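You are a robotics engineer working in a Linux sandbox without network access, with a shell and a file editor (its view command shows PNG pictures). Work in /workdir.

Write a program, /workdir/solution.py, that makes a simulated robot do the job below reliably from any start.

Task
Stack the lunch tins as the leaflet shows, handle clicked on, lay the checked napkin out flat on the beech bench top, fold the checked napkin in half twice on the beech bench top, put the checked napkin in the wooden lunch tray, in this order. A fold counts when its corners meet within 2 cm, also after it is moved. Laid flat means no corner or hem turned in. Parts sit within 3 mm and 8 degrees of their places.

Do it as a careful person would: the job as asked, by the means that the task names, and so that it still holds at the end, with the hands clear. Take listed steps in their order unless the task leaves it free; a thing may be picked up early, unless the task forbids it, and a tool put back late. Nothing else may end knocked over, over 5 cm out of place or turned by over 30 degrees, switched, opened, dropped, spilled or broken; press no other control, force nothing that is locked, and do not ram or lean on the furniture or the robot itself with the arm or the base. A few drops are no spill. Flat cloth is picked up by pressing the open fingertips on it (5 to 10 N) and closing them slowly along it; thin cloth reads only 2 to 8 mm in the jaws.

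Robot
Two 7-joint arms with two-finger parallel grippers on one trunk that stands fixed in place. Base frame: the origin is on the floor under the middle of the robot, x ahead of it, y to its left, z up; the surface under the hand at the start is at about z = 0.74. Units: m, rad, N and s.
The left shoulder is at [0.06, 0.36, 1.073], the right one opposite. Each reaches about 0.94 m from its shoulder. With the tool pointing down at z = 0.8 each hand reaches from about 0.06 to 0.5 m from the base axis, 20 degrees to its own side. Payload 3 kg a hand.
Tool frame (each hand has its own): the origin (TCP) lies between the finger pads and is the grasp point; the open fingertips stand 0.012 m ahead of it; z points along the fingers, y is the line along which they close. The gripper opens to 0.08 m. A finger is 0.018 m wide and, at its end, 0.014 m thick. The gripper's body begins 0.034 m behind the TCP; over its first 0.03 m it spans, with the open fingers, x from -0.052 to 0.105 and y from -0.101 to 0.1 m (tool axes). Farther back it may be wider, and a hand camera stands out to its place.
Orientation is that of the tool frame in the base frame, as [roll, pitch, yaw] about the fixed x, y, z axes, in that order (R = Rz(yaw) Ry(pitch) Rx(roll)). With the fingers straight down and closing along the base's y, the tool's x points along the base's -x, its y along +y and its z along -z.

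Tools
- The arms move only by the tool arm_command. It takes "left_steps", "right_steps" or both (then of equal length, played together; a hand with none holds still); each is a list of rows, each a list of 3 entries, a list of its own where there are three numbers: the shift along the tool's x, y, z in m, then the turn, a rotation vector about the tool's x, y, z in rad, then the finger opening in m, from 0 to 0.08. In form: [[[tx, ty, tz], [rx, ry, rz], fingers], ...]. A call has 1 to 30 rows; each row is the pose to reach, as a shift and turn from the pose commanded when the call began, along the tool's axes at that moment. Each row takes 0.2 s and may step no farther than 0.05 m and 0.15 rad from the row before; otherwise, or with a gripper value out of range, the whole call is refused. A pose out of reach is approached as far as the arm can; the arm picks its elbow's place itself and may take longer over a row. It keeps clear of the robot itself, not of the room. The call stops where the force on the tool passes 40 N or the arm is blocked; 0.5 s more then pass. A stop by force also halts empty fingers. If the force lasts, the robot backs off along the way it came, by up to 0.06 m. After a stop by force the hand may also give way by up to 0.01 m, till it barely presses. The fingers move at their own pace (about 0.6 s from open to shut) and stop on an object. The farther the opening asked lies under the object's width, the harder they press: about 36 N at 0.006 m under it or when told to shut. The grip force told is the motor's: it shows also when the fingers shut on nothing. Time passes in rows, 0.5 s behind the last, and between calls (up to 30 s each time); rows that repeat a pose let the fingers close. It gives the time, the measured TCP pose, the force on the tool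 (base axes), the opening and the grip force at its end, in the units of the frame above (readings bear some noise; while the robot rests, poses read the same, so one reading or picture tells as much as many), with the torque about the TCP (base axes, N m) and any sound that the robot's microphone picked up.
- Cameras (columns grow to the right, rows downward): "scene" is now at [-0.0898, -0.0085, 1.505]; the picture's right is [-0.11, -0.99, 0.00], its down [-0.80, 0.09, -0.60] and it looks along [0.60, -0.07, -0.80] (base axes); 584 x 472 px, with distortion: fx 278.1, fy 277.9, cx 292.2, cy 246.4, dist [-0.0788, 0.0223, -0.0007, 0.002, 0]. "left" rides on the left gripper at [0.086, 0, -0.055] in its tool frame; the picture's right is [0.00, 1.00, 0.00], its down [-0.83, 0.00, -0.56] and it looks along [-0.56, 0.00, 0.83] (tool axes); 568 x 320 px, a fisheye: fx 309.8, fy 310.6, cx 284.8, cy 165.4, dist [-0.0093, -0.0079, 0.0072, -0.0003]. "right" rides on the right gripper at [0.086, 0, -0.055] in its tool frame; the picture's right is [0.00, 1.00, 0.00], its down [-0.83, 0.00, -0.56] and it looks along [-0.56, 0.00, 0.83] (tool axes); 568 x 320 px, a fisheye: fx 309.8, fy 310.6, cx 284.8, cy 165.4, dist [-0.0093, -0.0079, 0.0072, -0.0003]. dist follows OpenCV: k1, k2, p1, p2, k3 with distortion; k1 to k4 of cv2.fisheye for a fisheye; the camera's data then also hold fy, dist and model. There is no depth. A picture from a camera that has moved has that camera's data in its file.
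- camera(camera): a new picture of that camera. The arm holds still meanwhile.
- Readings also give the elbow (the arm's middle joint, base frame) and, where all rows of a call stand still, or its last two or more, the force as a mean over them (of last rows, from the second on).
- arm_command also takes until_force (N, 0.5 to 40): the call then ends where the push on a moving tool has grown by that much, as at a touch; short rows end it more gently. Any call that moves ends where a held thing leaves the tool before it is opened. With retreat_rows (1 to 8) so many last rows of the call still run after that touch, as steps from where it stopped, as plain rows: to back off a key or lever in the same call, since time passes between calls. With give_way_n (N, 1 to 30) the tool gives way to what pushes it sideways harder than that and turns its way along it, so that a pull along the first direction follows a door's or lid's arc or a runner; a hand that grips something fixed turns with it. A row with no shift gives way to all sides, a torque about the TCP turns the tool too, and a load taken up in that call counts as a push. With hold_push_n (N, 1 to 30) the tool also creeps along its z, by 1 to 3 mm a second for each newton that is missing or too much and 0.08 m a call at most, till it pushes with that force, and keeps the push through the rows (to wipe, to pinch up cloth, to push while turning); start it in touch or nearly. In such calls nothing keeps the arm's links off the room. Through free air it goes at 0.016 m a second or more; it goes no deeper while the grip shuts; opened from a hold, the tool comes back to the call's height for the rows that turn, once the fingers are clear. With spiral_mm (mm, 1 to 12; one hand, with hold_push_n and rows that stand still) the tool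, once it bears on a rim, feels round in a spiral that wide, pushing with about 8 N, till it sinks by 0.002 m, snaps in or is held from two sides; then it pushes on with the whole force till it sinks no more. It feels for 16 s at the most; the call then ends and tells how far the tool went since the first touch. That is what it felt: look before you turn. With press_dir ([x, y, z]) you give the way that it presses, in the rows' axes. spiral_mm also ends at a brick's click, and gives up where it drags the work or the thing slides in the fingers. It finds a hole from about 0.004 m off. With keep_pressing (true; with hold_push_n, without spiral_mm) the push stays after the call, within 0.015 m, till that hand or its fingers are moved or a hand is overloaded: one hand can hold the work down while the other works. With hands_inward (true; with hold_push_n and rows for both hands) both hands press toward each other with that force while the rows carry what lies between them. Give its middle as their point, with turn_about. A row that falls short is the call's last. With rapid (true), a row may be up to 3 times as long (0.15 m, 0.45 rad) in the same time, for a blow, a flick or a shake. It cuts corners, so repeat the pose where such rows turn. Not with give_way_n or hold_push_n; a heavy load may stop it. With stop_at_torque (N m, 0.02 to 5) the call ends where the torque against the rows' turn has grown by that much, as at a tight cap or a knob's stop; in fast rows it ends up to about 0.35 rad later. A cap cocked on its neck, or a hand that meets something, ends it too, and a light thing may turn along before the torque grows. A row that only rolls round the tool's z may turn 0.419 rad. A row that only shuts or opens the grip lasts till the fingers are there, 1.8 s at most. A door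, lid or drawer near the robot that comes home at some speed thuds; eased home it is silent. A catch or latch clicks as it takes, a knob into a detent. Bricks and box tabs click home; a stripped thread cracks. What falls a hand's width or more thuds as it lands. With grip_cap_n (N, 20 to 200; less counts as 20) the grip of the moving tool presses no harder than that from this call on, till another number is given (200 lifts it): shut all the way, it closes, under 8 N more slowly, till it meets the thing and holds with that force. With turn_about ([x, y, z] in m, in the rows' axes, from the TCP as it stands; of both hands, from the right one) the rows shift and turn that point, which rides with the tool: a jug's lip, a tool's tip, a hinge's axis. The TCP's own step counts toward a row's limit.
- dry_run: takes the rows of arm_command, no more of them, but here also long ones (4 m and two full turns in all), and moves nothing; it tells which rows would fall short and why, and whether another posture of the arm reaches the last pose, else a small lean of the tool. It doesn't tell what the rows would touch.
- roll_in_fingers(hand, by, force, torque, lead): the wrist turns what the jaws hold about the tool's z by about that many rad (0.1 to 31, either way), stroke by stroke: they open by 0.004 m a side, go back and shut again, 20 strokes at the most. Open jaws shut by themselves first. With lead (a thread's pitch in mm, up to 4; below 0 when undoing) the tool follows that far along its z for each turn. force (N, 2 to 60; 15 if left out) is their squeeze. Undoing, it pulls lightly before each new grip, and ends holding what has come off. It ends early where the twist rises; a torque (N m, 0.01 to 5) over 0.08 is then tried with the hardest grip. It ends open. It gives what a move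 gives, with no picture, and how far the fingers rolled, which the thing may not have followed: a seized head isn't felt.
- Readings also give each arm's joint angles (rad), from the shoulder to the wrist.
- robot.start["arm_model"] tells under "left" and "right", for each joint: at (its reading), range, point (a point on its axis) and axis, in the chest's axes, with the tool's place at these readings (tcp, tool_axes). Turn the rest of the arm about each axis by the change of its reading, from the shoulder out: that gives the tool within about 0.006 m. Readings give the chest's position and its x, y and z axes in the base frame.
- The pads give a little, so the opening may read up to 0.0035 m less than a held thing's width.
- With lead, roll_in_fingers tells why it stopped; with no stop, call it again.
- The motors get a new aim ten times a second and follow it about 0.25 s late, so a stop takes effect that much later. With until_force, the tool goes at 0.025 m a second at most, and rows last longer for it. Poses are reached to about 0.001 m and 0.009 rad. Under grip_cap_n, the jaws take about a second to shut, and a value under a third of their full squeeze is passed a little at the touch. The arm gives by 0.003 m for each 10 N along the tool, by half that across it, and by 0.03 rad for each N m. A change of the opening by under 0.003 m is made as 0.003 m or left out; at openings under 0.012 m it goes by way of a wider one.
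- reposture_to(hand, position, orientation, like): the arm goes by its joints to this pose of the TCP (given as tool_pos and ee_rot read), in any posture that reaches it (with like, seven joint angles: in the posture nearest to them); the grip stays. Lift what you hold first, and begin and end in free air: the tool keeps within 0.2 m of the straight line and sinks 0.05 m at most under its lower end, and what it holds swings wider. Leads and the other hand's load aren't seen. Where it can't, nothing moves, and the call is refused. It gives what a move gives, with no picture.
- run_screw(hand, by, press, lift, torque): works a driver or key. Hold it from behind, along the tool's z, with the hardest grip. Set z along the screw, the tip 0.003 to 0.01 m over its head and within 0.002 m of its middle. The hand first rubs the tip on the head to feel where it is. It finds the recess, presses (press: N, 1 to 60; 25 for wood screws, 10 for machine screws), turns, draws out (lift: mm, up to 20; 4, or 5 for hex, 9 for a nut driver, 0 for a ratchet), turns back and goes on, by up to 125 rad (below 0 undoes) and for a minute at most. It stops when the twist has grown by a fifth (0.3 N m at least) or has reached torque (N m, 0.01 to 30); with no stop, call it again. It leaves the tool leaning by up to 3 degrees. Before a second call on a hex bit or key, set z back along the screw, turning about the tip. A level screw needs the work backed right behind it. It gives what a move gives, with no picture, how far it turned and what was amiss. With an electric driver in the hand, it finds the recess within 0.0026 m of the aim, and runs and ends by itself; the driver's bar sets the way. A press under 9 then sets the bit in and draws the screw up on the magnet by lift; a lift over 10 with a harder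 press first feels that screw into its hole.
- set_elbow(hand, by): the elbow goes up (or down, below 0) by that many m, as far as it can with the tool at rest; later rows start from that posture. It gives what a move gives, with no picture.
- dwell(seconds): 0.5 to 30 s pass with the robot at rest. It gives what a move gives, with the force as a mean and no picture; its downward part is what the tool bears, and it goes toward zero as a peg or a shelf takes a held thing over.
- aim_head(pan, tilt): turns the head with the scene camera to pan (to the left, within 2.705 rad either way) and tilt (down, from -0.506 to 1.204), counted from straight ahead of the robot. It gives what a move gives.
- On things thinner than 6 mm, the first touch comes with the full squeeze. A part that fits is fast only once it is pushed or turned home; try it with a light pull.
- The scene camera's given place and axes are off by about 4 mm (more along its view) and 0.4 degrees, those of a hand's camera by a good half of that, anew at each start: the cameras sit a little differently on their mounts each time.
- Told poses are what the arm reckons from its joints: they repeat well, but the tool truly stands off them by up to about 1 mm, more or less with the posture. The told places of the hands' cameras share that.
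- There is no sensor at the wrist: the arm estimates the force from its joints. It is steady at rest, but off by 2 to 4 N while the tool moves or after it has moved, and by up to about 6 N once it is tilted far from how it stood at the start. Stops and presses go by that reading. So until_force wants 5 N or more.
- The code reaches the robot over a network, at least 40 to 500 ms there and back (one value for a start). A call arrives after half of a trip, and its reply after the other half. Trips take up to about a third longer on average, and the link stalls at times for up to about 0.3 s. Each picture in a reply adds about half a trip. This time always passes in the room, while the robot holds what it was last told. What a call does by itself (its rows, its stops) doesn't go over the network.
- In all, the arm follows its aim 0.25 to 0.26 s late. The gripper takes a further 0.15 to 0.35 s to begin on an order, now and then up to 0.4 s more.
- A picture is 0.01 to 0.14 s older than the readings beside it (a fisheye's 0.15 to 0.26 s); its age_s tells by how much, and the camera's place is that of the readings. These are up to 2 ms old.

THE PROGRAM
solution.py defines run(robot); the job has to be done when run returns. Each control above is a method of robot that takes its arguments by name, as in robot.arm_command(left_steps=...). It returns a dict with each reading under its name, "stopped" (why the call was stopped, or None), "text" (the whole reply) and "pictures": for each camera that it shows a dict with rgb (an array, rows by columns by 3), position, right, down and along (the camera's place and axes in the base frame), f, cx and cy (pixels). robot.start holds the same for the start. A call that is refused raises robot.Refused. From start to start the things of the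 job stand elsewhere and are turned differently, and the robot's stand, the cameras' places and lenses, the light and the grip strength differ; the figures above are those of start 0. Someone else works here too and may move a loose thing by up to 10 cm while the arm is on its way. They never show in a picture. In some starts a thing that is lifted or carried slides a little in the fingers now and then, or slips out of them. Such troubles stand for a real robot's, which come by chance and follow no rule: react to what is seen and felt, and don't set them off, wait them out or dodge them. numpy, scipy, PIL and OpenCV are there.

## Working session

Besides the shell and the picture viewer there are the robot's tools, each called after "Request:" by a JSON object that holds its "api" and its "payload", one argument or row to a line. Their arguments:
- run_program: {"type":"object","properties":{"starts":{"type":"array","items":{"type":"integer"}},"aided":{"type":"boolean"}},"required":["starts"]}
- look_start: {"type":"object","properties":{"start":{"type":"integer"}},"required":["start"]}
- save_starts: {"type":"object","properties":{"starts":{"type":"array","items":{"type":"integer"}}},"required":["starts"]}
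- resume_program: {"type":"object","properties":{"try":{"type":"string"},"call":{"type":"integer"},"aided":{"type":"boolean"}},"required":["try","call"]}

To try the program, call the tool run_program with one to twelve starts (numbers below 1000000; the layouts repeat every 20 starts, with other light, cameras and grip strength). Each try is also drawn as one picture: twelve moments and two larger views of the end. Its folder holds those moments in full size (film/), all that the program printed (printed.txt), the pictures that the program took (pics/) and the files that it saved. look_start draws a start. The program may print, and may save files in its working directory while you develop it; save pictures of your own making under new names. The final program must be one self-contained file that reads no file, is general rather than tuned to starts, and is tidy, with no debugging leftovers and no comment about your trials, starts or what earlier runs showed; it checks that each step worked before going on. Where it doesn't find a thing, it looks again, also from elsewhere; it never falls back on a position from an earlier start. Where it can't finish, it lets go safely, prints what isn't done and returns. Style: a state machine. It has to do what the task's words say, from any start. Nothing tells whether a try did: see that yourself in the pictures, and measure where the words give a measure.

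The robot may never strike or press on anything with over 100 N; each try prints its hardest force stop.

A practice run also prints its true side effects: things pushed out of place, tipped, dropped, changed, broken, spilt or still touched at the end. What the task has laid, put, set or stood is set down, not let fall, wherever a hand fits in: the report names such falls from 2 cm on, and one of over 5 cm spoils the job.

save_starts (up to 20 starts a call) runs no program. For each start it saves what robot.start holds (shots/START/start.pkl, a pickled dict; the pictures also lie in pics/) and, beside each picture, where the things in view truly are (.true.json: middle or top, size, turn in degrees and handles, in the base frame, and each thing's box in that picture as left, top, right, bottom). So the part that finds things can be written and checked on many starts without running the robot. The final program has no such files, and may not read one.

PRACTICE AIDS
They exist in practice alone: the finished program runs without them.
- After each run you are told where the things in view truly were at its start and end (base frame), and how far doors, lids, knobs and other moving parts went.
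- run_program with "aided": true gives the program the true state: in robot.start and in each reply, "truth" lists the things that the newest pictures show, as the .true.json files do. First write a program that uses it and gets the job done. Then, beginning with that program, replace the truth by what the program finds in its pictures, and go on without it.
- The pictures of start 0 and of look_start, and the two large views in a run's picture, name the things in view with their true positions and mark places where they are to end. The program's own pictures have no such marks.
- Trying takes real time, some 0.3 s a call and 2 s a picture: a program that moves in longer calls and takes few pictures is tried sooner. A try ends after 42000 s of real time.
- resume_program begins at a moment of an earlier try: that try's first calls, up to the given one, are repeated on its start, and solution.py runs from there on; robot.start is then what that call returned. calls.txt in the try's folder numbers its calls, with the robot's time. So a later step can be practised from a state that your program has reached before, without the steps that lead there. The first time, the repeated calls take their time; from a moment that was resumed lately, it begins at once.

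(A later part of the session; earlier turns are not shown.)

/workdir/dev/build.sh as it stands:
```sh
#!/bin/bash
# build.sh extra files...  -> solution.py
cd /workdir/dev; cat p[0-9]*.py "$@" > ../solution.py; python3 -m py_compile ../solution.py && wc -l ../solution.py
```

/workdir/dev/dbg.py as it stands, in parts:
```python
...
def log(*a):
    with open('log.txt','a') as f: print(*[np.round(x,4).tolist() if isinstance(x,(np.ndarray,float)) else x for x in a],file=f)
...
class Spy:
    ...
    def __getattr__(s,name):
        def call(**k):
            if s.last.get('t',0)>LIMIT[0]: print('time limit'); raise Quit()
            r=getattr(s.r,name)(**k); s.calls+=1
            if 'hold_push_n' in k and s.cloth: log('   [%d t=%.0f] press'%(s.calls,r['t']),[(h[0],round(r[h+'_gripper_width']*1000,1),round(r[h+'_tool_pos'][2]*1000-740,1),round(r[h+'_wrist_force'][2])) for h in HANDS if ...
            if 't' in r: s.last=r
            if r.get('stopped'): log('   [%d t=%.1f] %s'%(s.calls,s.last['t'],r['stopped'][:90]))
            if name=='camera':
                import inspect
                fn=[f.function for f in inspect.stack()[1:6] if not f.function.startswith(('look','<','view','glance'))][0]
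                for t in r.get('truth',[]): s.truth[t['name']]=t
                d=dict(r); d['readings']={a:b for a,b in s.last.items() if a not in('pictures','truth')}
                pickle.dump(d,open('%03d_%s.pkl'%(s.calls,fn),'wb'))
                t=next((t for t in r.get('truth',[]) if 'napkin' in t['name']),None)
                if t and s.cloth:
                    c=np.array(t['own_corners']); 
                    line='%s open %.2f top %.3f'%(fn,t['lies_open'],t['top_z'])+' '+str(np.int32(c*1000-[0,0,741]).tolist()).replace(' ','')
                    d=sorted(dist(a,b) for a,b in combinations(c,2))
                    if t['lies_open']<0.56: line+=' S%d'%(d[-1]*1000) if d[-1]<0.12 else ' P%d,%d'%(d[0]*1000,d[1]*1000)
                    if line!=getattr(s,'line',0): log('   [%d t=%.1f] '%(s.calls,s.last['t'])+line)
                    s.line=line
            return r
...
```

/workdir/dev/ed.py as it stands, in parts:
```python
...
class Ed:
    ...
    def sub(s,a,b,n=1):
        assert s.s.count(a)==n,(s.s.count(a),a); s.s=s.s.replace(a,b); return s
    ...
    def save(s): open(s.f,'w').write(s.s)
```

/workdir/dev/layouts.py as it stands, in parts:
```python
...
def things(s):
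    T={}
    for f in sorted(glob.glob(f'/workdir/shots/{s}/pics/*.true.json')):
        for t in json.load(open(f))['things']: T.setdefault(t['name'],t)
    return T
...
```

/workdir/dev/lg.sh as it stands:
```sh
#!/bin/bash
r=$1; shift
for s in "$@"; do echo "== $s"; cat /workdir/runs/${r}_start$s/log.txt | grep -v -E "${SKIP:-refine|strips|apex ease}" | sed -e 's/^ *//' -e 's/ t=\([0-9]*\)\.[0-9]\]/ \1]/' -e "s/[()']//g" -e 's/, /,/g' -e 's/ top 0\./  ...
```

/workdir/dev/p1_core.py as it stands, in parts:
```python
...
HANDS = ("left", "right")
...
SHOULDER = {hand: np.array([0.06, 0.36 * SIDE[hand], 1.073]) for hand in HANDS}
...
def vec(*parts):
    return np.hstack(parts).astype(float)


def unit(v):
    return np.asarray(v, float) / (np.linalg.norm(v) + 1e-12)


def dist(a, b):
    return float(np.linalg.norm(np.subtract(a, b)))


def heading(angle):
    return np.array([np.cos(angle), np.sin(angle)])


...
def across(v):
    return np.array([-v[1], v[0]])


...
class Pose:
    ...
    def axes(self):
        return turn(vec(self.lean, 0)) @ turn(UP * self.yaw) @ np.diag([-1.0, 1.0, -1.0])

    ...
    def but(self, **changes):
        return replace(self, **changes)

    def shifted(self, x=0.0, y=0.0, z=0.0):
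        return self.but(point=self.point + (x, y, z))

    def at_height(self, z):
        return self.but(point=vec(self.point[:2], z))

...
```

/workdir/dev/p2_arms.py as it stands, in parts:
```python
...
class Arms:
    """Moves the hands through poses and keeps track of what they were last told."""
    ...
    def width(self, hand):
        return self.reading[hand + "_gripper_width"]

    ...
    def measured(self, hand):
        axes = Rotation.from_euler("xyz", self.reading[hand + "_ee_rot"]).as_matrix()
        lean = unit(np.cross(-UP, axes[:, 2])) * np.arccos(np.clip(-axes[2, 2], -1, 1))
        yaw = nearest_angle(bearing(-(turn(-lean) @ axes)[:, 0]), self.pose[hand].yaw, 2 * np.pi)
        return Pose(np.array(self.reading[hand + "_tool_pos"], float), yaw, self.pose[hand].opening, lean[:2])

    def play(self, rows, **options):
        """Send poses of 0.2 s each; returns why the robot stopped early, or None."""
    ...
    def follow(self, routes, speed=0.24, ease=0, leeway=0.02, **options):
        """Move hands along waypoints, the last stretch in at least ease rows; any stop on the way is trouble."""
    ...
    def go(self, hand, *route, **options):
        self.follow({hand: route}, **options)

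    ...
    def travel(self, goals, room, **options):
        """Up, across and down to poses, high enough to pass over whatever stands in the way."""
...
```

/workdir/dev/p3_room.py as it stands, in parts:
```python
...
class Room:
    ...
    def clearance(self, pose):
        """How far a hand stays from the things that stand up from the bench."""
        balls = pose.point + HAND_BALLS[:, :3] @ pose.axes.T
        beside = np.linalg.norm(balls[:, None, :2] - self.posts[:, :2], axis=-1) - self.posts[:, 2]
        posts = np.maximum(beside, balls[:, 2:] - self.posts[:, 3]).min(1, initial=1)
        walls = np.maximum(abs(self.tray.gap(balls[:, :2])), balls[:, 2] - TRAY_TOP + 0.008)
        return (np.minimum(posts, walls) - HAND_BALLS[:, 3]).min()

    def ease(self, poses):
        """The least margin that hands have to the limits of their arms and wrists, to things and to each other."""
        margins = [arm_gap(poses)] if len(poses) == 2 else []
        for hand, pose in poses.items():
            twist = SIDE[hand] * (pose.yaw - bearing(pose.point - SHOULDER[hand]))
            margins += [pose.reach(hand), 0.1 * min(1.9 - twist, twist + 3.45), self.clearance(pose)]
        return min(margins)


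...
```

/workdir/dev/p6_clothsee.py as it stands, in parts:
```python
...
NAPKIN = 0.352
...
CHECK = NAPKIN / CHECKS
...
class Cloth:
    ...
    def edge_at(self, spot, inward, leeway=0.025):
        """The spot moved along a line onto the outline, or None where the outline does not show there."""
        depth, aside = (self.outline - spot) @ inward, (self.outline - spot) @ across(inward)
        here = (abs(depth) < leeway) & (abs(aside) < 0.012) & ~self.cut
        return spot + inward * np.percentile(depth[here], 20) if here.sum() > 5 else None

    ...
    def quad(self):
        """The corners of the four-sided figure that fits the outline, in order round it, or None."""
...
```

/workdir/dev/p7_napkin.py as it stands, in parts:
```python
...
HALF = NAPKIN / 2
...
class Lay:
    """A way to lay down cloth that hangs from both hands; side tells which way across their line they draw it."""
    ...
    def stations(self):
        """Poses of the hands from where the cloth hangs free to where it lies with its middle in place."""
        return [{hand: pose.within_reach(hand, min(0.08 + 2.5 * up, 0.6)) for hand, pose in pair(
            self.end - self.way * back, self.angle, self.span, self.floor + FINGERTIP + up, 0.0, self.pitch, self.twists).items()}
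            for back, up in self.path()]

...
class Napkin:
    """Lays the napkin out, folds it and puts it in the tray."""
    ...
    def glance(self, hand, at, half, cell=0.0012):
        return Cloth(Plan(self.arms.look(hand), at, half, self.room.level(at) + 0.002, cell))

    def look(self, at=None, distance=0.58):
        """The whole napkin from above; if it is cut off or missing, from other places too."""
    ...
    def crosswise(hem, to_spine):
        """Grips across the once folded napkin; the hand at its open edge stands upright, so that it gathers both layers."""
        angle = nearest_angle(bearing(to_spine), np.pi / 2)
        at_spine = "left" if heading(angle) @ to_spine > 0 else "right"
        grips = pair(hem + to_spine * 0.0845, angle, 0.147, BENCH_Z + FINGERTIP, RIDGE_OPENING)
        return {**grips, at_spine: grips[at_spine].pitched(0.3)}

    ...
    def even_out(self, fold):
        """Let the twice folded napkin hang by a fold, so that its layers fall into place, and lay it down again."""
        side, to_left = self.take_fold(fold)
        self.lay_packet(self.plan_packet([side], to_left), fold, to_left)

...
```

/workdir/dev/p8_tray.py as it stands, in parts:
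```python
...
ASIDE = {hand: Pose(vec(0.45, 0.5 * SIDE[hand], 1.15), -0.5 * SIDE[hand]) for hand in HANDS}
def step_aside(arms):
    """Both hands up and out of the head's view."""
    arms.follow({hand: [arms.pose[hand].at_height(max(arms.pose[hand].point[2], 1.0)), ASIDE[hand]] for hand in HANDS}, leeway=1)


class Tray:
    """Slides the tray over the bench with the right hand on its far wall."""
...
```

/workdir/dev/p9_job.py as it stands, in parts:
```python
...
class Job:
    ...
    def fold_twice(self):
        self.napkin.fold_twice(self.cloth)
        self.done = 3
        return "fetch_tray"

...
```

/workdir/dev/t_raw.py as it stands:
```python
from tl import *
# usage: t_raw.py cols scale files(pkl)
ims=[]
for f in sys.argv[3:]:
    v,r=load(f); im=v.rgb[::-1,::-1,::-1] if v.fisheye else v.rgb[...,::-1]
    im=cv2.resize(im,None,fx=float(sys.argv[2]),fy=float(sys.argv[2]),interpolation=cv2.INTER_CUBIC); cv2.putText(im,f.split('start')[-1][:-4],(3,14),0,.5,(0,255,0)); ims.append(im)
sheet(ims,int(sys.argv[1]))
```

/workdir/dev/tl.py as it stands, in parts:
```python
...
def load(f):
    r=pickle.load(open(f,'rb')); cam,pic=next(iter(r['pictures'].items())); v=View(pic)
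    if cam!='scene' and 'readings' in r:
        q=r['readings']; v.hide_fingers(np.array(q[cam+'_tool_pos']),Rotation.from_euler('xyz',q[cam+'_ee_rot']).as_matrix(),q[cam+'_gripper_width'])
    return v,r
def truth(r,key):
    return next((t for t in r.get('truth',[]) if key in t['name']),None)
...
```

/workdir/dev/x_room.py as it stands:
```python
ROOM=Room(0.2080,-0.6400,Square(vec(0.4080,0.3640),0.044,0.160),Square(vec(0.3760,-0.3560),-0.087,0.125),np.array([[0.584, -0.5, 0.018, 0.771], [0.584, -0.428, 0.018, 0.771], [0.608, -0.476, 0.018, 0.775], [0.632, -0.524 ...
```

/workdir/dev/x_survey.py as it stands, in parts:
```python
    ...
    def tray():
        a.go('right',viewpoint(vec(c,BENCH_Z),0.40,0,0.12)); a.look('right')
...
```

```bash
cd /workdir/dev; ls; cat x_29.py; grep -n "RIDGE" old_p7_v3.py old_p7_v4.py old_p6_v*.py x_all.py 2>/dev/null | cut -c1-220
```

```text
a.png
b.png
build.sh
dbg.py
ed.py
exp1.py
last.sh
layouts.py
lg.sh
lib0.py
m.py
mont.png
mont.py
old_p6_v1.py
old_p7_v2.py
old_p7_v3.py
old_p7_v4.py
old_p7_v4b.py
p1_core.py
p2_arms.py
p3_room.py
p4_partsee.py
p5_tins.py
p6_clothsee.py
p7_napkin.py
p8_tray.py
p9_job.py
t_bias.py
t_d.py
t_dims.py
t_find.py
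t_fit.py
t_h2.py
t_h3.py
t_h4.py
t_h5.py
t_h6.py
t_h7.py
t_handle.py
t_heap.py
t_held.py
t_hem.py
t_inhand.py
t_leaf.py
t_lid2.py
t_mock.py
t_moved.py
t_pair.py
t_plan.py
t_plan2.py
t_raw.py
t_room.py
t_seg.py
t_show.py
t_show2.py
t_smoke.py
t_sv.py
t_tray.py
t_z.py
tl.py
vis.py
x_29.py
x_30.py
x_33.py
x_34.py
x_all.py
x_cloth2.py
x_cloth3.py
x_f1.py
x_f2.py
x_f3.py
x_f4.py
x_f5.py
x_f6.py
x_k1.py
x_lib.py
x_nap.py
x_r1.py
x_room.py
x_survey.py
x_t1.py
x_t2.py
class TNapkin(Napkin):
    spy=0
    def press(s,grips,inward=None,force=8):
        super().press(grips,inward,force)
        if s.spy and 'left' in grips: s.pinched()
    def pinched(s): s.arms.look('scene')
    def hoist(s,lay):
        super().hoist(lay)
        if s.spy:
            s.arms.look('scene')
            if lay.length<0.15: s.hung()
    def hung(s):
        if s.spy==1: s.arms.look('left'); s.arms.look('right'); s.spy=2
class NapJob(Job):
    def stack_tins(s):
        s.tins.survey(); s.robot.cloth=1; s.done=1; s.napkin=TNapkin(s.arms,s.room); return 'park_tray'
    def flatten(s):
        s.napkin.spy=0; r=super().flatten(); s.napkin.spy=1; return r
    def fold_twice(s):
        super().fold_twice()
        for f in (0,0,1) if K&1 else (0,1,0):
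            log('REHANG',f); s.napkin.even_out(f)
        return 'fetch_tray'
    def fill_tray(s):
        s.napkin.put_in_tray(K//2%2); raise Quit()
STARTS=[0,1,2,3,5,6,8,10,11,12,16,17]
def run(robot):
    global K,STAGGER,HEM_MARGIN,RIDGE2,RIDGE2_FORCE
    K=STARTS.index(START%20); LIMIT[0]=400
    STAGGER,HEM_MARGIN,RIDGE2,RIDGE2_FORCE=[(0,.025,.06,8),(0.005,.006,.05,8),(0,.016,.05,5)][K%3]
    log('variant',STAGGER,HEM_MARGIN,RIDGE2,RIDGE2_FORCE)
    try: NapJob(Spy(robot)).run()
    except Quit: pass
old_p7_v3.py:16:RIDGE_OPENING = 0.045
old_p7_v3.py:431:        grips, way, along = pair(*line, BENCH_Z + FINGERTIP, RIDGE_OPENING), across(heading(line[1])), heading(line[1])
old_p7_v4.py:13:RIDGE_OPENING = 0.045
old_p7_v4.py:16:RIDGE2 = 0.06
old_p7_v4.py:17:RIDGE2_FORCE = 8
old_p7_v4.py:445:        grips = self.astride(cloth, pair(*line, BENCH_Z + FINGERTIP, RIDGE_OPENING))
old_p7_v4.py:472:                    width - 0.025 - HEM_MARGIN, BENCH_Z + FINGERTIP, RIDGE2, CLOSE_PITCH)
old_p7_v4.py:506:        if not self.pinch(grips, force=RIDGE2_FORCE):
x_all.py:28:    global K,STAGGER,HEM_MARGIN,RIDGE2,RIDGE2_FORCE
x_all.py:30:    STAGGER,HEM_MARGIN,RIDGE2,RIDGE2_FORCE=[(0,.025,.06,8),(0.005,.006,.05,8),(0,.016,.05,5)][K%3]
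x_all.py:31:    log('variant',STAGGER,HEM_MARGIN,RIDGE2,RIDGE2_FORCE)
```

```bash
cd /workdir; for d in runs/028_start* runs/029_start*; do s=${d##*start}; r=${d:5:3}; W=130 dev/lg.sh $r $s | sed -n -e '/==/p' -e '/fold_twice/,/park_tray/p' | grep -v -E 'border|plan|##|close_look' | head -7; done | cut -c1-130
```

```text
== 10
[72 t=142] press [r,2.5,14.2,10]
[75 t=148] press [l,1.8,13.9,8]
[77 149] taken open 0.48 ^809 [[748,-100,10],[737,-115,6],[430,23,0],[474,4,68]]
[79 153] hoist open 0.11 top 1.111 [[347,102,18],[402,-92,7],[339,-16,190],[363,95,370]]
[81 157] onto_lower_half open 0.41 ^895 [[383,118,0],[429,-82,8],[553,29,1],[585,140,154]]
[82 157] onto_lower_half open 0.41 ^894 [[383,118,0],[429,-82,8],[553,29,1],[585,140,153]]
== 11
== 12
[94 t=216] press [r,2.2,14.7,3]
[97 t=223] press [l,1.5,13.1,9]
[99 223] taken open 0.46 ^804 [[756,-139,0],[751,-154,2],[444,5,6],[462,-12,37]]
[101 227] hoist open 0.10 top 1.100 [[472,-42,20],[487,-115,0],[447,-154,265],[453,-27,339]]
[103 231] onto_lower_half open 0.30 ^885 [[498,-31,0],[534,-159,28],[682,64,58],[661,63,123]]
TROUBLE the napkins lower half is not to be seen []
== 16
== 18
[140 t=311] press [r,2.6,15.1,7]
[143 t=317] press [l,1.9,15.0,10]
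[145 317] taken open 0.46 ^810 [[746,-204,10],[746,-206,8],[445,-42,23],[476,-67,27]]
[147 322] hoist open 0.13 top 1.107 [[436,-107,20],[437,-246,1],[410,-101,299],[410,-106,327]]
[149 326] onto_lower_half open 0.36 ^894 [[461,-98,0],[484,-294,2],[605,-72,78],[632,-59,111]]
[150 326] onto_lower_half open 0.36 ^894 [[461,-98,0],[484,-294,2],[620,-61,82],[632,-59,111]]
== 24
== 3
[89 t=215] press [r,2.0,14.3,4]
[92 t=222] press [l,2.0,14.1,9]
[94 223] taken open 0.47 ^806 [[470,7,40],[747,-110,1],[755,-109,0],[460,-11,37]]
[96 227] hoist open 0.06 top 1.108 [[436,64,341],[446,54,24],[440,58,15],[439,44,338]]
[98 233] onto_lower_half open 0.33 ^892 [[659,109,125],[462,64,5],[451,61,1],[662,89,122]]
[99 233] onto_lower_half open 0.33 ^892 [[659,109,125],[462,64,5],[451,61,1],[662,89,122]]
== 4
== 44
== 6
[72 t=156] press [r,2.1,15.0,6]
[75 t=167] press [l,1.8,15.5,9]
[77 167] taken open 0.48 ^800 [[751,-27,1],[752,-39,3],[420,71,0],[445,49,38]]
[79 170] hoist open 0.17 top 1.096 [[496,77,17],[434,18,7],[554,-85,177],[473,89,337]]
[81 174] onto_lower_half open 0.29 ^881 [[530,64,14],[466,31,0],[619,-120,0],[698,87,119]]
TROUBLE the napkins lower half is not to be seen []
== 64
== 8
== 0
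[80 174] astride open 0.51 ^755 [[760,-148,0],[454,28,0],[457,21,0],[763,-154,0]] P6,7
[85 t=184] press [l,1.9,16.1,8,r,2.2,14.8,7]
[86 183] pinched open 0.46 ^761 [[742,-137,0],[469,12,0],[460,6,0],[754,-156,0]] P10,22
[89 188] hoist open 0.15 ^924 [[364,-99,5],[329,-127,7],[398,-157,0],[535,-203,0]] P44,67
[90 188] hung open 0.15 ^924 [[363,-100,5],[337,-116,7],[398,-157,0],[535,-203,0]] P30,67
[91 188] hung open 0.15 ^924 [[358,-108,5],[333,-121,7],[398,-157,0],[535,-203,0]] P28,63
== 1
[135 271] astride open 0.51 ^756 [[762,-124,0],[472,63,12],[453,64,0],[755,-121,0]] P7,22
[140 t=279] press [l,2.0,15.2,10,r,1.8,15.9,8]
[141 279] pinched open 0.46 ^762 [[742,-110,0],[492,52,12],[464,56,0],[745,-122,1]] P12,30
[144 284] hoist open 0.15 ^923 [[367,-75,6],[357,-119,15],[387,-200,0],[540,-168,9]] P46,87
[145 284] hung open 0.15 ^923 [[356,-82,5],[353,-122,15],[387,-200,0],[540,-168,9]] P41,86
[146 284] hung open 0.15 ^923 [[364,-77,6],[358,-119,15],[387,-200,0],[540,-168,9]] P43,87
== 10
[68 132] astride open 0.50 ^759 [[759,-118,2],[761,-124,2],[455,43,0],[453,53,1]] P6,10
[73 t=139] press [l,2.2,15.0,8,r,1.8,15.3,9]
[74 138] pinched open 0.46 ^762 [[742,-109,0],[750,-125,7],[461,37,0],[479,46,0]] P19,20
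[77 146] hoist open 0.15 ^926 [[317,-16,10],[502,-151,7],[361,-99,2],[312,-44,7]] P28,73
[78 146] hung open 0.14 ^926 [[314,-19,9],[502,-151,7],[361,-99,2],[313,-43,7]] P24,73
[79 146] hung open 0.14 ^926 [[312,-21,9],[502,-151,7],[361,-99,2],[309,-45,7]] P24,75
== 11
[142 318] astride open 0.51 ^764 [[452,6,0],[486,31,8],[754,-188,23],[743,-186,0]] P25,42
[147 t=327] press [l,2.0,15.6,4,r,2.0,15.3,4]
[148 326] pinched open 0.46 ^760 [[442,-7,0],[493,16,7],[738,-171,19],[730,-167,0]] P21,56
[151 333] hoist open 0.14 ^925 [[397,-183,0],[335,-120,7],[328,-110,8],[520,-214,4]] P12,88
[152 333] hung open 0.15 ^925 [[397,-183,0],[322,-127,7],[332,-105,9],[520,-214,4]] P24,93
[153 333] hung open 0.15 ^925 [[397,-183,0],[340,-118,8],[329,-109,8],[520,-214,4]] P14,86
== 12
[91 197] astride open 0.51 ^754 [[770,-145,1],[771,-153,0],[466,22,0],[461,28,0]] P7,8
[96 t=209] press [l,2.1,15.4,8,r,2.7,15.3,8]
[97 208] pinched open 0.45 ^765 [[726,-84,1],[761,-153,0],[487,16,0],[483,19,0]] P5,77
[100 213] hoist open 0.11 ^928 [[384,-61,25],[484,-104,0],[421,-114,0],[361,-103,12]] P49,62
[101 213] hung open 0.12 ^928 [[375,-72,23],[484,-104,0],[421,-114,0],[351,-112,14]] P47,63
[102 213] hung open 0.12 ^928 [[380,-66,24],[484,-104,0],[421,-114,0],[354,-109,13]] P51,63
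== 16
[182 375] astride open 0.52 ^756 [[765,-252,0],[496,-29,4],[477,-28,0],[761,-235,14]] P19,22
[187 t=384] press [l,2.2,15.2,9,r,2.2,14.9,7]
[188 383] pinched open 0.47 ^762 [[755,-255,0],[499,-37,4],[496,-40,4],[743,-217,14]] P4,42
[191 390] hoist open 0.15 ^923 [[635,-244,0],[559,-147,5],[726,-178,5],[751,-201,11]] P34,112
[192 390] hung open 0.15 ^923 [[635,-244,0],[559,-147,5],[725,-175,5],[751,-200,10]] P36,113
[193 390] hung open 0.15 ^923 [[635,-244,0],[559,-147,5],[727,-179,5],[751,-204,10]] P35,112
== 17
[85 190] astride open 0.51 ^756 [[765,-165,0],[766,-164,0],[459,12,0],[460,-6,6]] P1,19
[90 t=201] press [l,2.1,15.9,6,r,3.0,15.1,5]
[91 200] pinched open 0.47 ^763 [[754,-169,1],[747,-154,0],[476,2,4],[472,-16,8]] P16,18
[94 206] hoist open 0.11 ^925 [[481,-118,3],[393,-108,9],[386,-113,6],[424,-163,9]] S95
[95 206] hung open 0.11 ^925 [[481,-118,3],[393,-109,9],[385,-114,6],[424,-163,9]] S96
[96 206] hung open 0.11 ^925 [[481,-118,3],[390,-113,9],[378,-117,5],[424,-163,9]] S103
== 2
== 3
== 5
[68 144] astride open 0.51 ^756 [[754,-224,2],[741,-207,9],[466,6,0],[481,2,0]] P15,22
[73 t=155] press [l,1.9,15.5,8,r,1.9,15.4,7]
[74 154] pinched open 0.45 ^770 [[740,-204,9],[738,-201,8],[470,-4,0],[501,-10,0]] P3,31
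[77 160] hoist open 0.14 ^922 [[359,-126,5],[553,-201,10],[415,-191,0],[351,-126,8]] P8,85
[78 160] hung open 0.13 ^922 [[348,-136,6],[553,-201,10],[415,-191,0],[344,-133,8]] P5,86
[79 160] hung open 0.14 ^922 [[351,-134,5],[553,-201,10],[415,-191,0],[342,-135,8]] P9,85
== 6
[68 137] astride open 0.51 ^755 [[668,-235,0],[665,-234,0],[365,-64,14],[361,-60,2]] P3,13
[73 t=147] press [l,1.8,16.0,3,r,2.1,15.4,5]
[74 146] pinched open 0.46 ^765 [[665,-226,0],[650,-224,0],[382,-77,12],[370,-62,2]] P15,21
[77 151] hoist open 0.15 ^923 [[469,-5,0],[455,-151,11],[436,-181,11],[359,-62,4]] P35,123
[78 151] hung open 0.15 ^922 [[469,-5,0],[447,-154,11],[435,-182,11],[359,-62,4]] P30,123
[79 151] hung open 0.15 ^922 [[469,-5,0],[452,-152,11],[433,-183,11],[359,-62,4]] P36,123
== 8
[72 171] astride open 0.50 ^757 [[764,-184,3],[766,-192,5],[481,19,0],[477,21,11]] P8,11
[77 t=183] press [l,2.0,15.6,7,r,6.3,15.1,8]
[78 183] pinched open 0.46 ^759 [[747,-168,1],[753,-187,15],[484,10,0],[495,6,13]] P17,24
[81 189] hoist open 0.14 ^921 [[680,-137,6],[622,-235,14],[570,-111,11],[663,-125,2]] P21,94
[82 189] hung open 0.14 ^921 [[682,-138,6],[622,-235,14],[570,-111,11],[664,-126,2]] P22,95
[83 189] hung open 0.14 ^921 [[680,-137,6],[622,-235,14],[570,-111,11],[664,-126,2]] P19,95
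```

```bash
cd /workdir/runs/034_start19; ls . film | head -80 | tr '\n' ' '; grep -n -E "^ *17[2-6]" calls.txt | cut -c1-400; python3 - <<'E'
import pickle,glob
for f in sorted(glob.glob('17*.pkl')):
    d=pickle.load(open(f,'rb')); r=d['readings']; print(f); print(r['text'][:900])
E
```

```text
.: 003_run.pkl 005_search.pkl 007_survey.pkl 009_locate.pkl 015_put_on.pkl 021_survey.pkl 023_search.pkl 025_search.pkl 027_locate.pkl 033_put_on.pkl 039_survey.pkl 041_locate.pkl 047_put_on.pkl 054_survey.pkl 056_locate.pkl 062_put_on.pkl 070_survey.pkl 073_locate.pkl 075_locate.pkl 083_flatten.pkl 085_close_look.pkl 094_take_far_end.pkl 105_take_apex.pkl 116_flatten.pkl 118_close_look.pkl 127_take_far_end.pkl 138_take_apex.pkl 149_flatten.pkl 151_take_ridge.pkl 152_take_ridge.pkl 159_hung.pkl 164_folded.pkl 166_take_ridge.pkl 167_take_ridge.pkl 174_hung.pkl 181_locate.pkl 183_flatten.pkl 185_close_look.pkl 195_take_far_end.pkl 201_take_diagonal.pkl 203_close_look.pkl 212_take_far_end.pkl 218_take_diagonal.pkl 220_close_look.pkl 231_close_look.pkl 240_take_far_end.pkl 246_take_diagonal.pkl 248_close_look.pkl 257_take_far_end.pkl 268_take_apex.pkl 279_flatten.pkl 281_close_look.pkl calls.txt film film.png log.txt pics printed.txt solution.py  film: 00_0s.png 01_23s.png 02_59s.png 03_82s.png 04_107s.png 05_155s.png 06_211s.png 07_271s.png 08_319s.png 09_390s.png 10_514s.png 11_600s.png 172:172 344.7 s arm_command
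173:173 348.5 s arm_command
174:174 348.6 s camera
175:175 351.2 s arm_command
176:176 354.6 s arm_command
174_hung.pkl
t: 348.5
left_tool_pos: [0.3502, -0.0901, 0.9286]
left_ee_rot: [-3.141, 0.195, 2.265]
left_wrist_force: [0.5, -2.1, 2.7]
left_moment: [0.12, -0.02, 0.24]
left_gripper_width: 0.0021
left_grip_force: 23.3
left_joint angles: [0.15, 0.171, 0.827, 2.393, -0.33, 0.456, 0.368]
left_elbow: [0.1591, 0.284, 1.3751]
right_tool_pos: [0.4436, -0.2038, 0.9286]
right_ee_rot: [3.136, 0.204, -0.873]
right_wrist_force: [-0.7, 2.3, 1.8]
right_moment: [-0.01, -0.06, 0.05]
right_gripper_width: 0.0029
right_grip_force: 26.6
right_joint angles: [0.48, -0.119, -0.145, 2.608, 0.255, 0.745, -2.129]
right_elbow: [0.1042, -0.35, 1.3959]
left joints allow a turn about the tool's z of: [4.538, -1.745]
right joints allow a turn about the tool's z of: [4.189, -1.571]
chest position: [0.0001, 0.0001, 1.0731]
chest axes: [[1.0, 0.0, -0.0002], [0.0, 1.0, -0.0001], [0.0002, 0.0001, 1.0]]
head pan, tilt: [0.0, 0.901]
```

```bash
cd /workdir
grep -h "plan " runs/034_start19/log.txt | tail -4 | head -3; cat > dev/x_35.py <<'E'
def run(robot):
    arms=Arms(robot); step_aside(arms)
    r=robot.reposture_to(hand='right',position=[0.4436, -0.2038, 0.9286],orientation=[3.136, 0.204, -0.873],like=[0.48, -0.119, -0.145, 2.608, 0.255, 0.745, -2.129])
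    r=robot.reposture_to(hand='left',position=[0.3502, -0.0901, 0.9286],orientation=[-3.141, 0.195, 2.265],like=[0.15, 0.171, 0.827, 2.393, -0.33, 0.456, 0.368])
    arms.reading=r; arms.pose={h:arms.measured(h) for h in HANDS}
    lay=Lay(vec(0.545,-0.022),np.radians(130),-1,0.147,0.153,0.2,0.1)
    arms.follow({h:[lay.stations()[0][h]] for h in HANDS})
    try: arms.follow({h:[p[h].shifted(z=0.02) for p in lay.stations()[1:]] for h in HANDS},ease=3)
    except Trouble as e: print(e)
    print(arms.reading['text'])
    arms.look('scene')
E
dev/build.sh x_35.py
```

```text
  plan [0.565, -0.104] 150.0 1 0.0218
  plan [0.545, -0.024] 130.0 -1 0.0378
  plan [0.571, -0.104] 77.1352 -1 0.0213
1950 ../solution.py
```

Request:
{"api": "run_program", "payload": {
  "starts": [19]
}}

```text
start 19: the program ran to its end; ended at 13 s after 6 calls; force stops 0; side effects: lunch napkin is still touched; picture: runs/035_start19/film.png
truly, at the start (base frame, m): green lunch carrier middle [0.45, 0.27, 0.831], turned -77.0 degrees; yellow enamel tin middle [0.39, 0.425, 0.774], turned -77.0 degrees; red enamel tin middle [0.517, 0.453, 0.774], turned -77.0 degrees; white enamel lid middle [0.577, 0.299, 0.767], turned -77.0 degrees; wooden carrier handle middle [0.613, 0.468, 0.76], turned -77.0 degrees; checked napkin middle [0.54, -0.031, 0.77], its own corners [[0.574, -0.049, 0.741], [0.527, -0.156, 0.741], [0.601, -0.035, 0.786], [0.466, 0.106, 0.768]], 20% lying open; beech bench top top [0.68, -0.03, 0.74], turned -90.0 degrees; lunch tray top [0.467, -0.34, 0.745], turned -109.0 degrees; brown prep board middle [0.501, 0.366, 0.746], turned -77.0 degrees; wooden lunch tray middle [0.467, -0.34, 0.755], turned -109.0 degrees; lunch tins leaflet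 middle [0.952, 0.266, 0.873], turned -87.0 degrees
truly, at the end (base frame, m): green lunch carrier middle [0.45, 0.27, 0.831], turned -77.0 degrees; yellow enamel tin middle [0.39, 0.425, 0.774], turned -77.0 degrees; red enamel tin middle [0.517, 0.453, 0.774], turned -77.0 degrees; white enamel lid middle [0.577, 0.299, 0.767], turned -77.0 degrees; wooden carrier handle middle [0.613, 0.468, 0.76], turned -77.0 degrees; checked napkin middle [0.54, -0.029, 0.768], its own corners [[0.574, -0.049, 0.741], [0.526, -0.156, 0.741], [0.597, -0.035, 0.787], [0.48, 0.103, 0.775]], 20% lying open; beech bench top top [0.68, -0.03, 0.74], turned -90.0 degrees; lunch tray top [0.467, -0.34, 0.745], turned -109.0 degrees; brown prep board middle [0.501, 0.366, 0.746], turned -77.0 degrees; wooden lunch tray middle [0.467, -0.34, 0.755], turned -109.0 degrees; oblong dish middle [0.71, -0.46, 0.75], turned -90.0 degrees; lunch tins leaflet middle [0.952, 0.266, 0.873], turned -87.0 degrees; wooden urn handle middle [0.45, -0.032, 0.357], turned -90.0 degrees; olive soap middle [0.79, -0.46, 0.754], turned -90.0 degrees
t: 13.2
left_tool_pos: [0.5441, 0.0724, 0.7783]
left_ee_rot: [-3.14, 0.199, 2.267]
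left_wrist_force: [-1.8, -1.9, 1.5]
left_moment: [0.23, -0.34, 0.24]
left_gripper_width: 0.0
left_grip_force: 33.0
left_joint angles: [0.037, 0.609, 0.4, 2.225, -0.623, 0.211, 0.077]
left_elbow: [0.3021, 0.3189, 1.2889]
right_tool_pos: [0.6384, -0.0394, 0.7809]
right_ee_rot: [-3.142, 0.199, -0.871]
right_wrist_force: [-1.8, -0.2, 1.1]
right_moment: [0.19, -0.13, 0.0]
right_gripper_width: 0.0
right_grip_force: 33.2
right_joint angles: [0.518, 0.78, -0.051, 1.686, 0.34, 0.75, -2.047]
right_elbow: [0.306, -0.224, 1.24]
left joints allow a turn about the tool's z of: [4.014, -3.142]
right joints allow a turn about the tool's z of: [4.538, -2.269]
chest position: [-0.0001, -0.0002, 1.0732]
chest axes: [[1.0, 0.0001, 0.0001], [-0.0001, 1.0, 0.0001], [-0.0001, -0.0001, 1.0]]
head pan, tilt: [-0.042, 0.871]
```

```bash
cd /workdir/dev; cat ed.py; python3 - <<'E'
from ed import Ed
e=Ed('p3_room.py')
e.sub('''    def ease(self, poses):''','''    def wrist_gap(self, hand, pose):
        """How far the wrist, which stands off the hand toward the shoulder, stays from those things."""
        fingers, arm = pose.axes[:, 2], SHOULDER[hand] - pose.flange
        wrist = pose.flange + 0.088 * unit(arm - fingers * (arm @ fingers))
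        beside = np.linalg.norm(wrist[:2] - self.posts[:, :2], axis=-1) - self.posts[:, 2]
        return np.hypot(np.maximum(beside, 0), np.maximum(wrist[2] - self.posts[:, 3], 0)).min(initial=1) - 0.075

    def ease(self, poses):''')
e.sub('''self.clearance(pose)]
        return min(margins)''','''self.clearance(pose), self.wrist_gap(hand, pose)]
        return min(margins)''')
e.save()
E
cat > x_36.py <<'E'
class TNapkin(Napkin):
    def hoist(s,lay):
        super().hoist(lay); s.arms.look('scene')
    def folded(s,a,b):
        try: return super().folded(a,b)
        except Trouble:
            c=s.look(distance=0.35); s.quad=c.quad()
            if s.quad is None: s.quad=cv2.boxPoints(cv2.minAreaRect(c.outline.astype(np.float32))).astype(float)
def run(robot):
    r=Spy(robot); r.cloth=1; arms=Arms(r); room=ROOM
    k=TNapkin(arms,room); tray=Tray(arms,room); tray.home=room.tray; room.tray=tray.parking
    k.folds=[across(heading(np.radians(150)))]; k.last_seen=vec(.565,-.12)
    try:
        cloth=k.folded(NAPKIN,HALF); k.fold_twice(cloth)
        k.even_out(0); k.even_out(0)
    except Trouble as e: log('TROUBLE',e)
E
./build.sh dbg.py x_room.py x_36.py
```

```text
import re
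class Ed:
    def __init__(s,f): s.f='/workdir/dev/'+f; s.s=open(s.f).read()
    def sub(s,a,b,n=1):
        assert s.s.count(a)==n,(s.s.count(a),a); s.s=s.s.replace(a,b); return s
    def method(s,name,new):
        m=re.search(r'(    @(staticmethod|property)\n)?    def %s\(.*?(?=\n    (def |@|# ---)|\n\n(def |class |# ---|@)|\Z)'%name,s.s,re.S)
        s.s=s.s[:m.start()]+(new.strip('\n')+'\n' if new else '')+s.s[m.end()+(not new):]; return s
    def func(s,name,new):
        m=re.search(r'^def %s\(.*?(?=\n\n(def |class |# ---|@)|\Z)'%name,s.s,re.S|re.M)
        s.s=s.s[:m.start()]+new.strip('\n')+'\n'+s.s[m.end():]; return s
    def save(s): open(s.f,'w').write(s.s)
1998 ../solution.py
```

Request:
{"api": "resume_program", "payload": {
  "try": "029_start10",
  "call": 65,
  "aided": true
}}

```text
start 10: the program ran to its end; ended at 230 s after 59 calls; force stops 0; side effects: none; picture: runs/036_start10/film.png
truly, at the start (base frame, m): green lunch carrier middle [0.339, 0.278, 0.831], turned -87.0 degrees; yellow enamel tin middle [0.305, 0.441, 0.774], turned -87.0 degrees; red enamel tin middle [0.435, 0.448, 0.774], turned -87.0 degrees; white enamel lid middle [0.468, 0.285, 0.767], turned -87.0 degrees; wooden carrier handle middle [0.554, 0.426, 0.76], turned -92.0 degrees; checked napkin middle [0.44, -0.031, 0.77], its own corners [[0.474, -0.049, 0.741], [0.427, -0.156, 0.741], [0.501, -0.035, 0.786], [0.366, 0.106, 0.768]], 20% lying open; beech bench top top [0.58, -0.03, 0.74], turned -90.0 degrees; lunch tray top [0.359, -0.342, 0.745], turned -98.0 degrees; brown prep board middle [0.404, 0.364, 0.746], turned -87.0 degrees; lunch tins leaflet middle [0.776, 0.318, 0.873], turned -79.0 degrees; wooden lunch tray middle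 [0.359, -0.342, 0.755], turned -98.0 degrees; oblong dish middle [0.61, -0.46, 0.75], turned -90.0 degrees; olive soap middle [0.69, -0.46, 0.754], turned -90.0 degrees
truly, at the end (base frame, m): green lunch carrier middle [0.339, 0.278, 0.831], turned -87.0 degrees; yellow enamel tin middle [0.305, 0.441, 0.774], turned -87.0 degrees; red enamel tin middle [0.435, 0.448, 0.774], turned -87.0 degrees; white enamel lid middle [0.468, 0.285, 0.767], turned -87.0 degrees; wooden carrier handle middle [0.554, 0.426, 0.76], turned -92.0 degrees; checked napkin middle [0.533, -0.021, 0.75], its own corners [[0.432, -0.097, 0.741], [0.51, -0.085, 0.753], [0.545, -0.144, 0.741], [0.508, -0.135, 0.753]], 29% lying open; beech bench top top [0.58, -0.03, 0.74], turned -90.0 degrees; lunch tray top [0.393, -0.502, 0.745], turned -90.0 degrees; brown prep board middle [0.404, 0.364, 0.746], turned -87.0 degrees; lunch tins leaflet middle [0.776, 0.318, 0.873], turned -79.0 degrees
```

```bash
cd /workdir/dev; W=170 ./lg.sh 036 10 | grep -v border; ls ../runs/036_start10/*.pkl | xargs -n1 basename | tr '\n' ' '; python3 t_raw.py 3 1.0 ../runs/036_start10/*_{folded,close_look}.pkl
```

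```text
== 10
berth [0.53,-0.325] 0.2 0.0102
[2 129] folded open 0.50 ^759 [[759,-118,2],[761,-124,2],[455,43,0],[453,53,1]] P6,10
folded [-1,1,2,-9] 0.9858
[4 133] take_ridge open 0.50 ^759 [[759,-118,2],[761,-124,2],[455,43,0],[453,53,1]] P6,10
[9 t=141] press [l,2.2,13.7,11,r,2.5,15.7,6]
plan [0.545,-0.015] 121.4056 -1 0.0209
[12 146] hoist open 0.10 ^935 [[358,-34,23],[438,-104,0],[399,-94,0],[335,-60,18]] S113
[18 158] folded open 0.28 ^774 [[439,40,0],[480,-70,0],[437,-83,7],[421,-5,0]] P45,48
folded [-4,-2,20,26] 1.1152
[20 163] close_look open 0.28 ^774 [[439,40,0],[480,-70,0],[437,-83,7],[421,-5,0]] P45,48
[25 t=170] press [r,4.0,16.3,7]
[28 t=176] press [l,2.5,15.9,10]
plan [0.545,-0.04] 130.0 -1.0 0.027
[31 181] hoist open 0.10 ^933 [[405,-90,0],[408,-136,20],[468,-226,64],[449,-220,34]] P36,50
[37 193] folded open 0.26 ^775 [[453,-30,0],[500,-88,12],[569,-140,3],[526,-145,11]] P44,62
folded [38,-13,-8,-2] 1.0428
[39 198] close_look open 0.26 ^775 [[453,-30,0],[500,-88,12],[569,-140,3],[526,-145,11]] P44,62
[44 t=206] press [r,13.0,15.2,8]
[45 t=208] press [r,13.0,15.2,8]
[48 t=213] press [l,4.3,16.0,6]
plan [0.545,-0.04] 130.0 -1.0 0.027
[51 217] hoist open 0.11 ^947 [[359,-129,0],[390,-158,32],[431,-222,35],[406,-220,25]] P26,53
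[57 229] folded open 0.29 ^777 [[432,-97,0],[510,-85,12],[545,-144,0],[508,-135,12]] P39,50
folded [18,33,43,-3] 1.1557
002_folded.pkl 004_take_ridge.pkl 005_take_ridge.pkl 012_hoist.pkl 018_folded.pkl 020_close_look.pkl 021_close_look.pkl 031_hoist.pkl 037_folded.pkl 039_close_look.pkl 040_close_look.pkl 051_hoist.pkl 057_folded.pkl 059_folded.pkl 
```

View /workdir/dev/a.png

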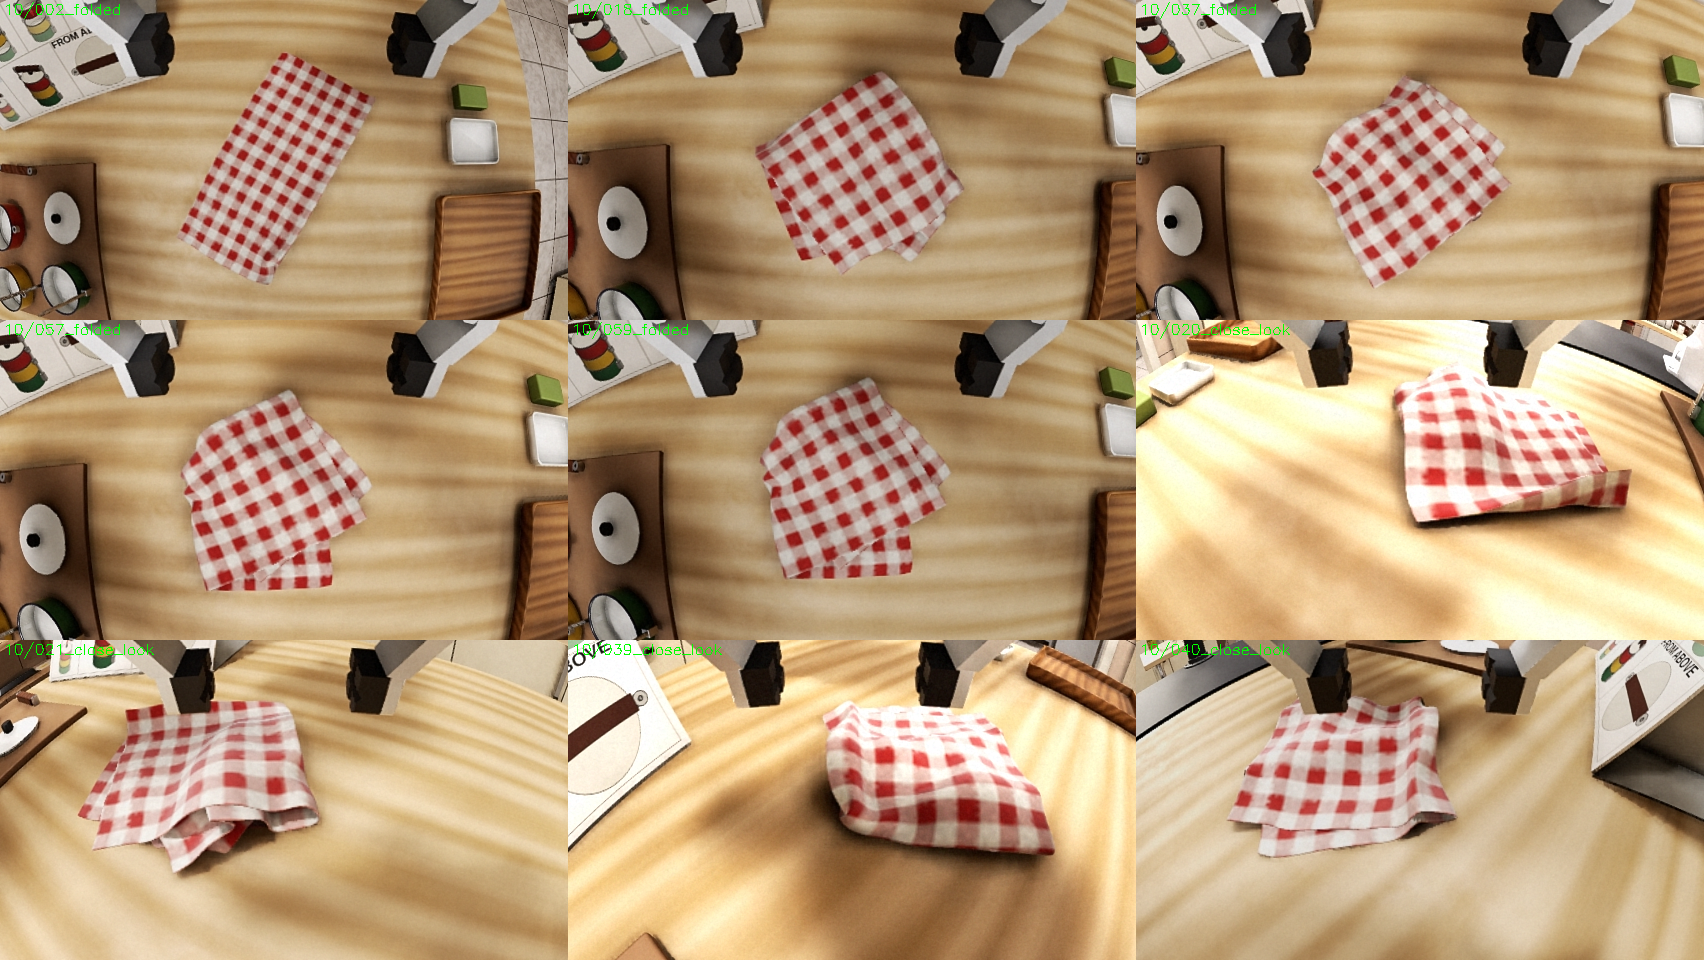

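```bash
cd /workdir/dev; cat > x_37.py <<'E'
def run(robot):
    r=Spy(robot); arms=Arms(r); room=ROOM
    k=Napkin(arms,room); tray=Tray(arms,room); room.tray=tray.parking
    k.folds=[across(heading(np.radians(150)))]; k.last_seen=vec(.565,-.12)
    cloth=k.folded(NAPKIN,HALF)
    spine, hem = sorted((k.quad + np.roll(k.quad, -1, 0))[::2] / 2, key=lambda middle: -middle @ k.folds[0])
    n=unit(spine-hem); al=across(n); grips=k.crosswise(hem,n); H,S=sorted(HANDS,key=lambda h:dist(grips[h].point[:2],hem))
    arms.go(S,ASIDE[S],leeway=1)
    C=lambda:np.array(r.truth['checked napkin']['own_corners'])[:,:2]
    for at,lap,force,slow in TRIALS:
        g=grips[H].shifted(*al*at*CHECK)
        arms.travel({H:g.shifted(z=0.07)},room)
        close=k.glance(H,g.point[:2],0.09,0.0007); c0=C()
        e=[close.edge_at(g.point[:2]+al*by,n,0.045) for by in (-.03,.03)]
        if any(x is None for x in e): log('no edge'); continue
        g=g.but(point=vec(np.mean(e,0)+n*(lap/1000-0.009),0.7555))
        arms.go(H,g.shifted(z=0.03)); arms.go(H,g.shifted(z=0.011),g,ease=3)
        shut=[g.but(opening=o) for o in np.arange(0.042,0.011,-0.003)] if slow else []
        arms.play({H:[g]*5+shut+[g.but(opening=0.0)]},hold_push_n=force,grip_cap_n=25 if force<15 else 45)
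        p=arms.pose[H]; z=p.point[2]; f=arms.force(H)[2]; w=arms.width(H)
        arms.play({H:[p.shifted(z=0.006),p.shifted(z=0.014)]},grip_cap_n=25)
        arms.look(H); c1=C()
        log('at',at,'lap',lap,'F',force,'slow',slow,'z %.1f f %.0f w %.1f %.1f'%(z*1000-752.5,f,w*1000,arms.width(H)*1000),np.int32((c1-c0)@al*1000).tolist(),'edge',np.int32([(x-hem)@n*1000 for x in e]).tolist())
        p=p.at_height(0.755); arms.play({H:[p.shifted(z=0.005),p]})
        arms.play({H:[p]*3+[p.but(opening=0.045)]},hold_push_n=force,grip_cap_n=45)
TRIALS=[(0,18,28,0),(5,18,10,1),(-5,18,10,0),(0,11,28,0),(5,18,28,0),(-5,18,10,1),(0,11,10,1),(5,11,10,0),(-5,18,28,1),(0,18,10,0)]
E
./build.sh dbg.py x_room.py x_37.py
```

```text
2008 ../solution.py
```

Request:
{"api": "resume_program", "payload": {
  "try": "029_start10",
  "call": 65,
  "aided": true
}}

```text
start 10: the program crashed; ended at 154 s after 16 calls; force stops 1, the hardest at 51 N; side effects: lunch napkin is still touched; picture: runs/037_start10/film.png
truly, at the start (base frame, m): green lunch carrier middle [0.339, 0.278, 0.831], turned -87.0 degrees; yellow enamel tin middle [0.305, 0.441, 0.774], turned -87.0 degrees; red enamel tin middle [0.435, 0.448, 0.774], turned -87.0 degrees; white enamel lid middle [0.468, 0.285, 0.767], turned -87.0 degrees; wooden carrier handle middle [0.554, 0.426, 0.76], turned -92.0 degrees; checked napkin middle [0.44, -0.031, 0.77], its own corners [[0.474, -0.049, 0.741], [0.427, -0.156, 0.741], [0.501, -0.035, 0.786], [0.366, 0.106, 0.768]], 20% lying open; beech bench top top [0.58, -0.03, 0.74], turned -90.0 degrees; lunch tray top [0.359, -0.342, 0.745], turned -98.0 degrees; brown prep board middle [0.404, 0.364, 0.746], turned -87.0 degrees; lunch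 tins leaflet middle [0.776, 0.318, 0.873], turned -79.0 degrees; wooden lunch tray middle [0.359, -0.342, 0.755], turned -98.0 degrees; oblong dish middle [0.61, -0.46, 0.75], turned -90.0 degrees; olive soap middle [0.69, -0.46, 0.754], turned -90.0 degrees
truly, at the end (base frame, m): green lunch carrier middle [0.339, 0.278, 0.831], turned -87.0 degrees; yellow enamel tin middle [0.305, 0.441, 0.774], turned -87.0 degrees; red enamel tin middle [0.435, 0.448, 0.774], turned -87.0 degrees; white enamel lid middle [0.468, 0.285, 0.767], turned -87.0 degrees; wooden carrier handle middle [0.554, 0.426, 0.76], turned -92.0 degrees; checked napkin middle [0.574, -0.11, 0.742], its own corners [[0.763, -0.122, 0.747], [0.765, -0.13, 0.744], [0.465, 0.042, 0.741], [0.466, 0.053, 0.742]], 50% lying open; beech bench top top [0.58, -0.03, 0.74], turned -90.0 degrees; lunch tray top [0.393, -0.502, 0.745], turned -90.0 degrees; olive soap middle [0.69, -0.46, 0.754], turned -90.0 degrees; oblong dish middle [0.61, -0.46, 0.75], turned -90.0 degrees; lunch tins leaflet middle [0.776, 0.318, 0.873], turned -79.0 degrees; wooden lunch tray middle [0.393, -0.502, 0.755], turned -90.0 degrees
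Traceback (most recent call last):
  File "solution.py", line 1999, in run
    arms.go(H,g.shifted(z=0.03)); arms.go(H,g.shifted(z=0.011),g,ease=3)
                                  ~~~~~~~^^^^^^^^^^^^^^^^^^^^^^^^^^^^^^^
  File "solution.py", line 330, in go
    self.follow({hand: route}, **options)
    ~~~~~~~~~~~^^^^^^^^^^^^^^^^^^^^^^^^^^
  File "solution.py", line 321, in follow
    raise Trouble(stopped)
<run_path>.Trouble: stopped in row 3 (left hand): the force on the tool passed its limit at 51 N (the readings are from after the stop); the commanded pose is now the measured one
```

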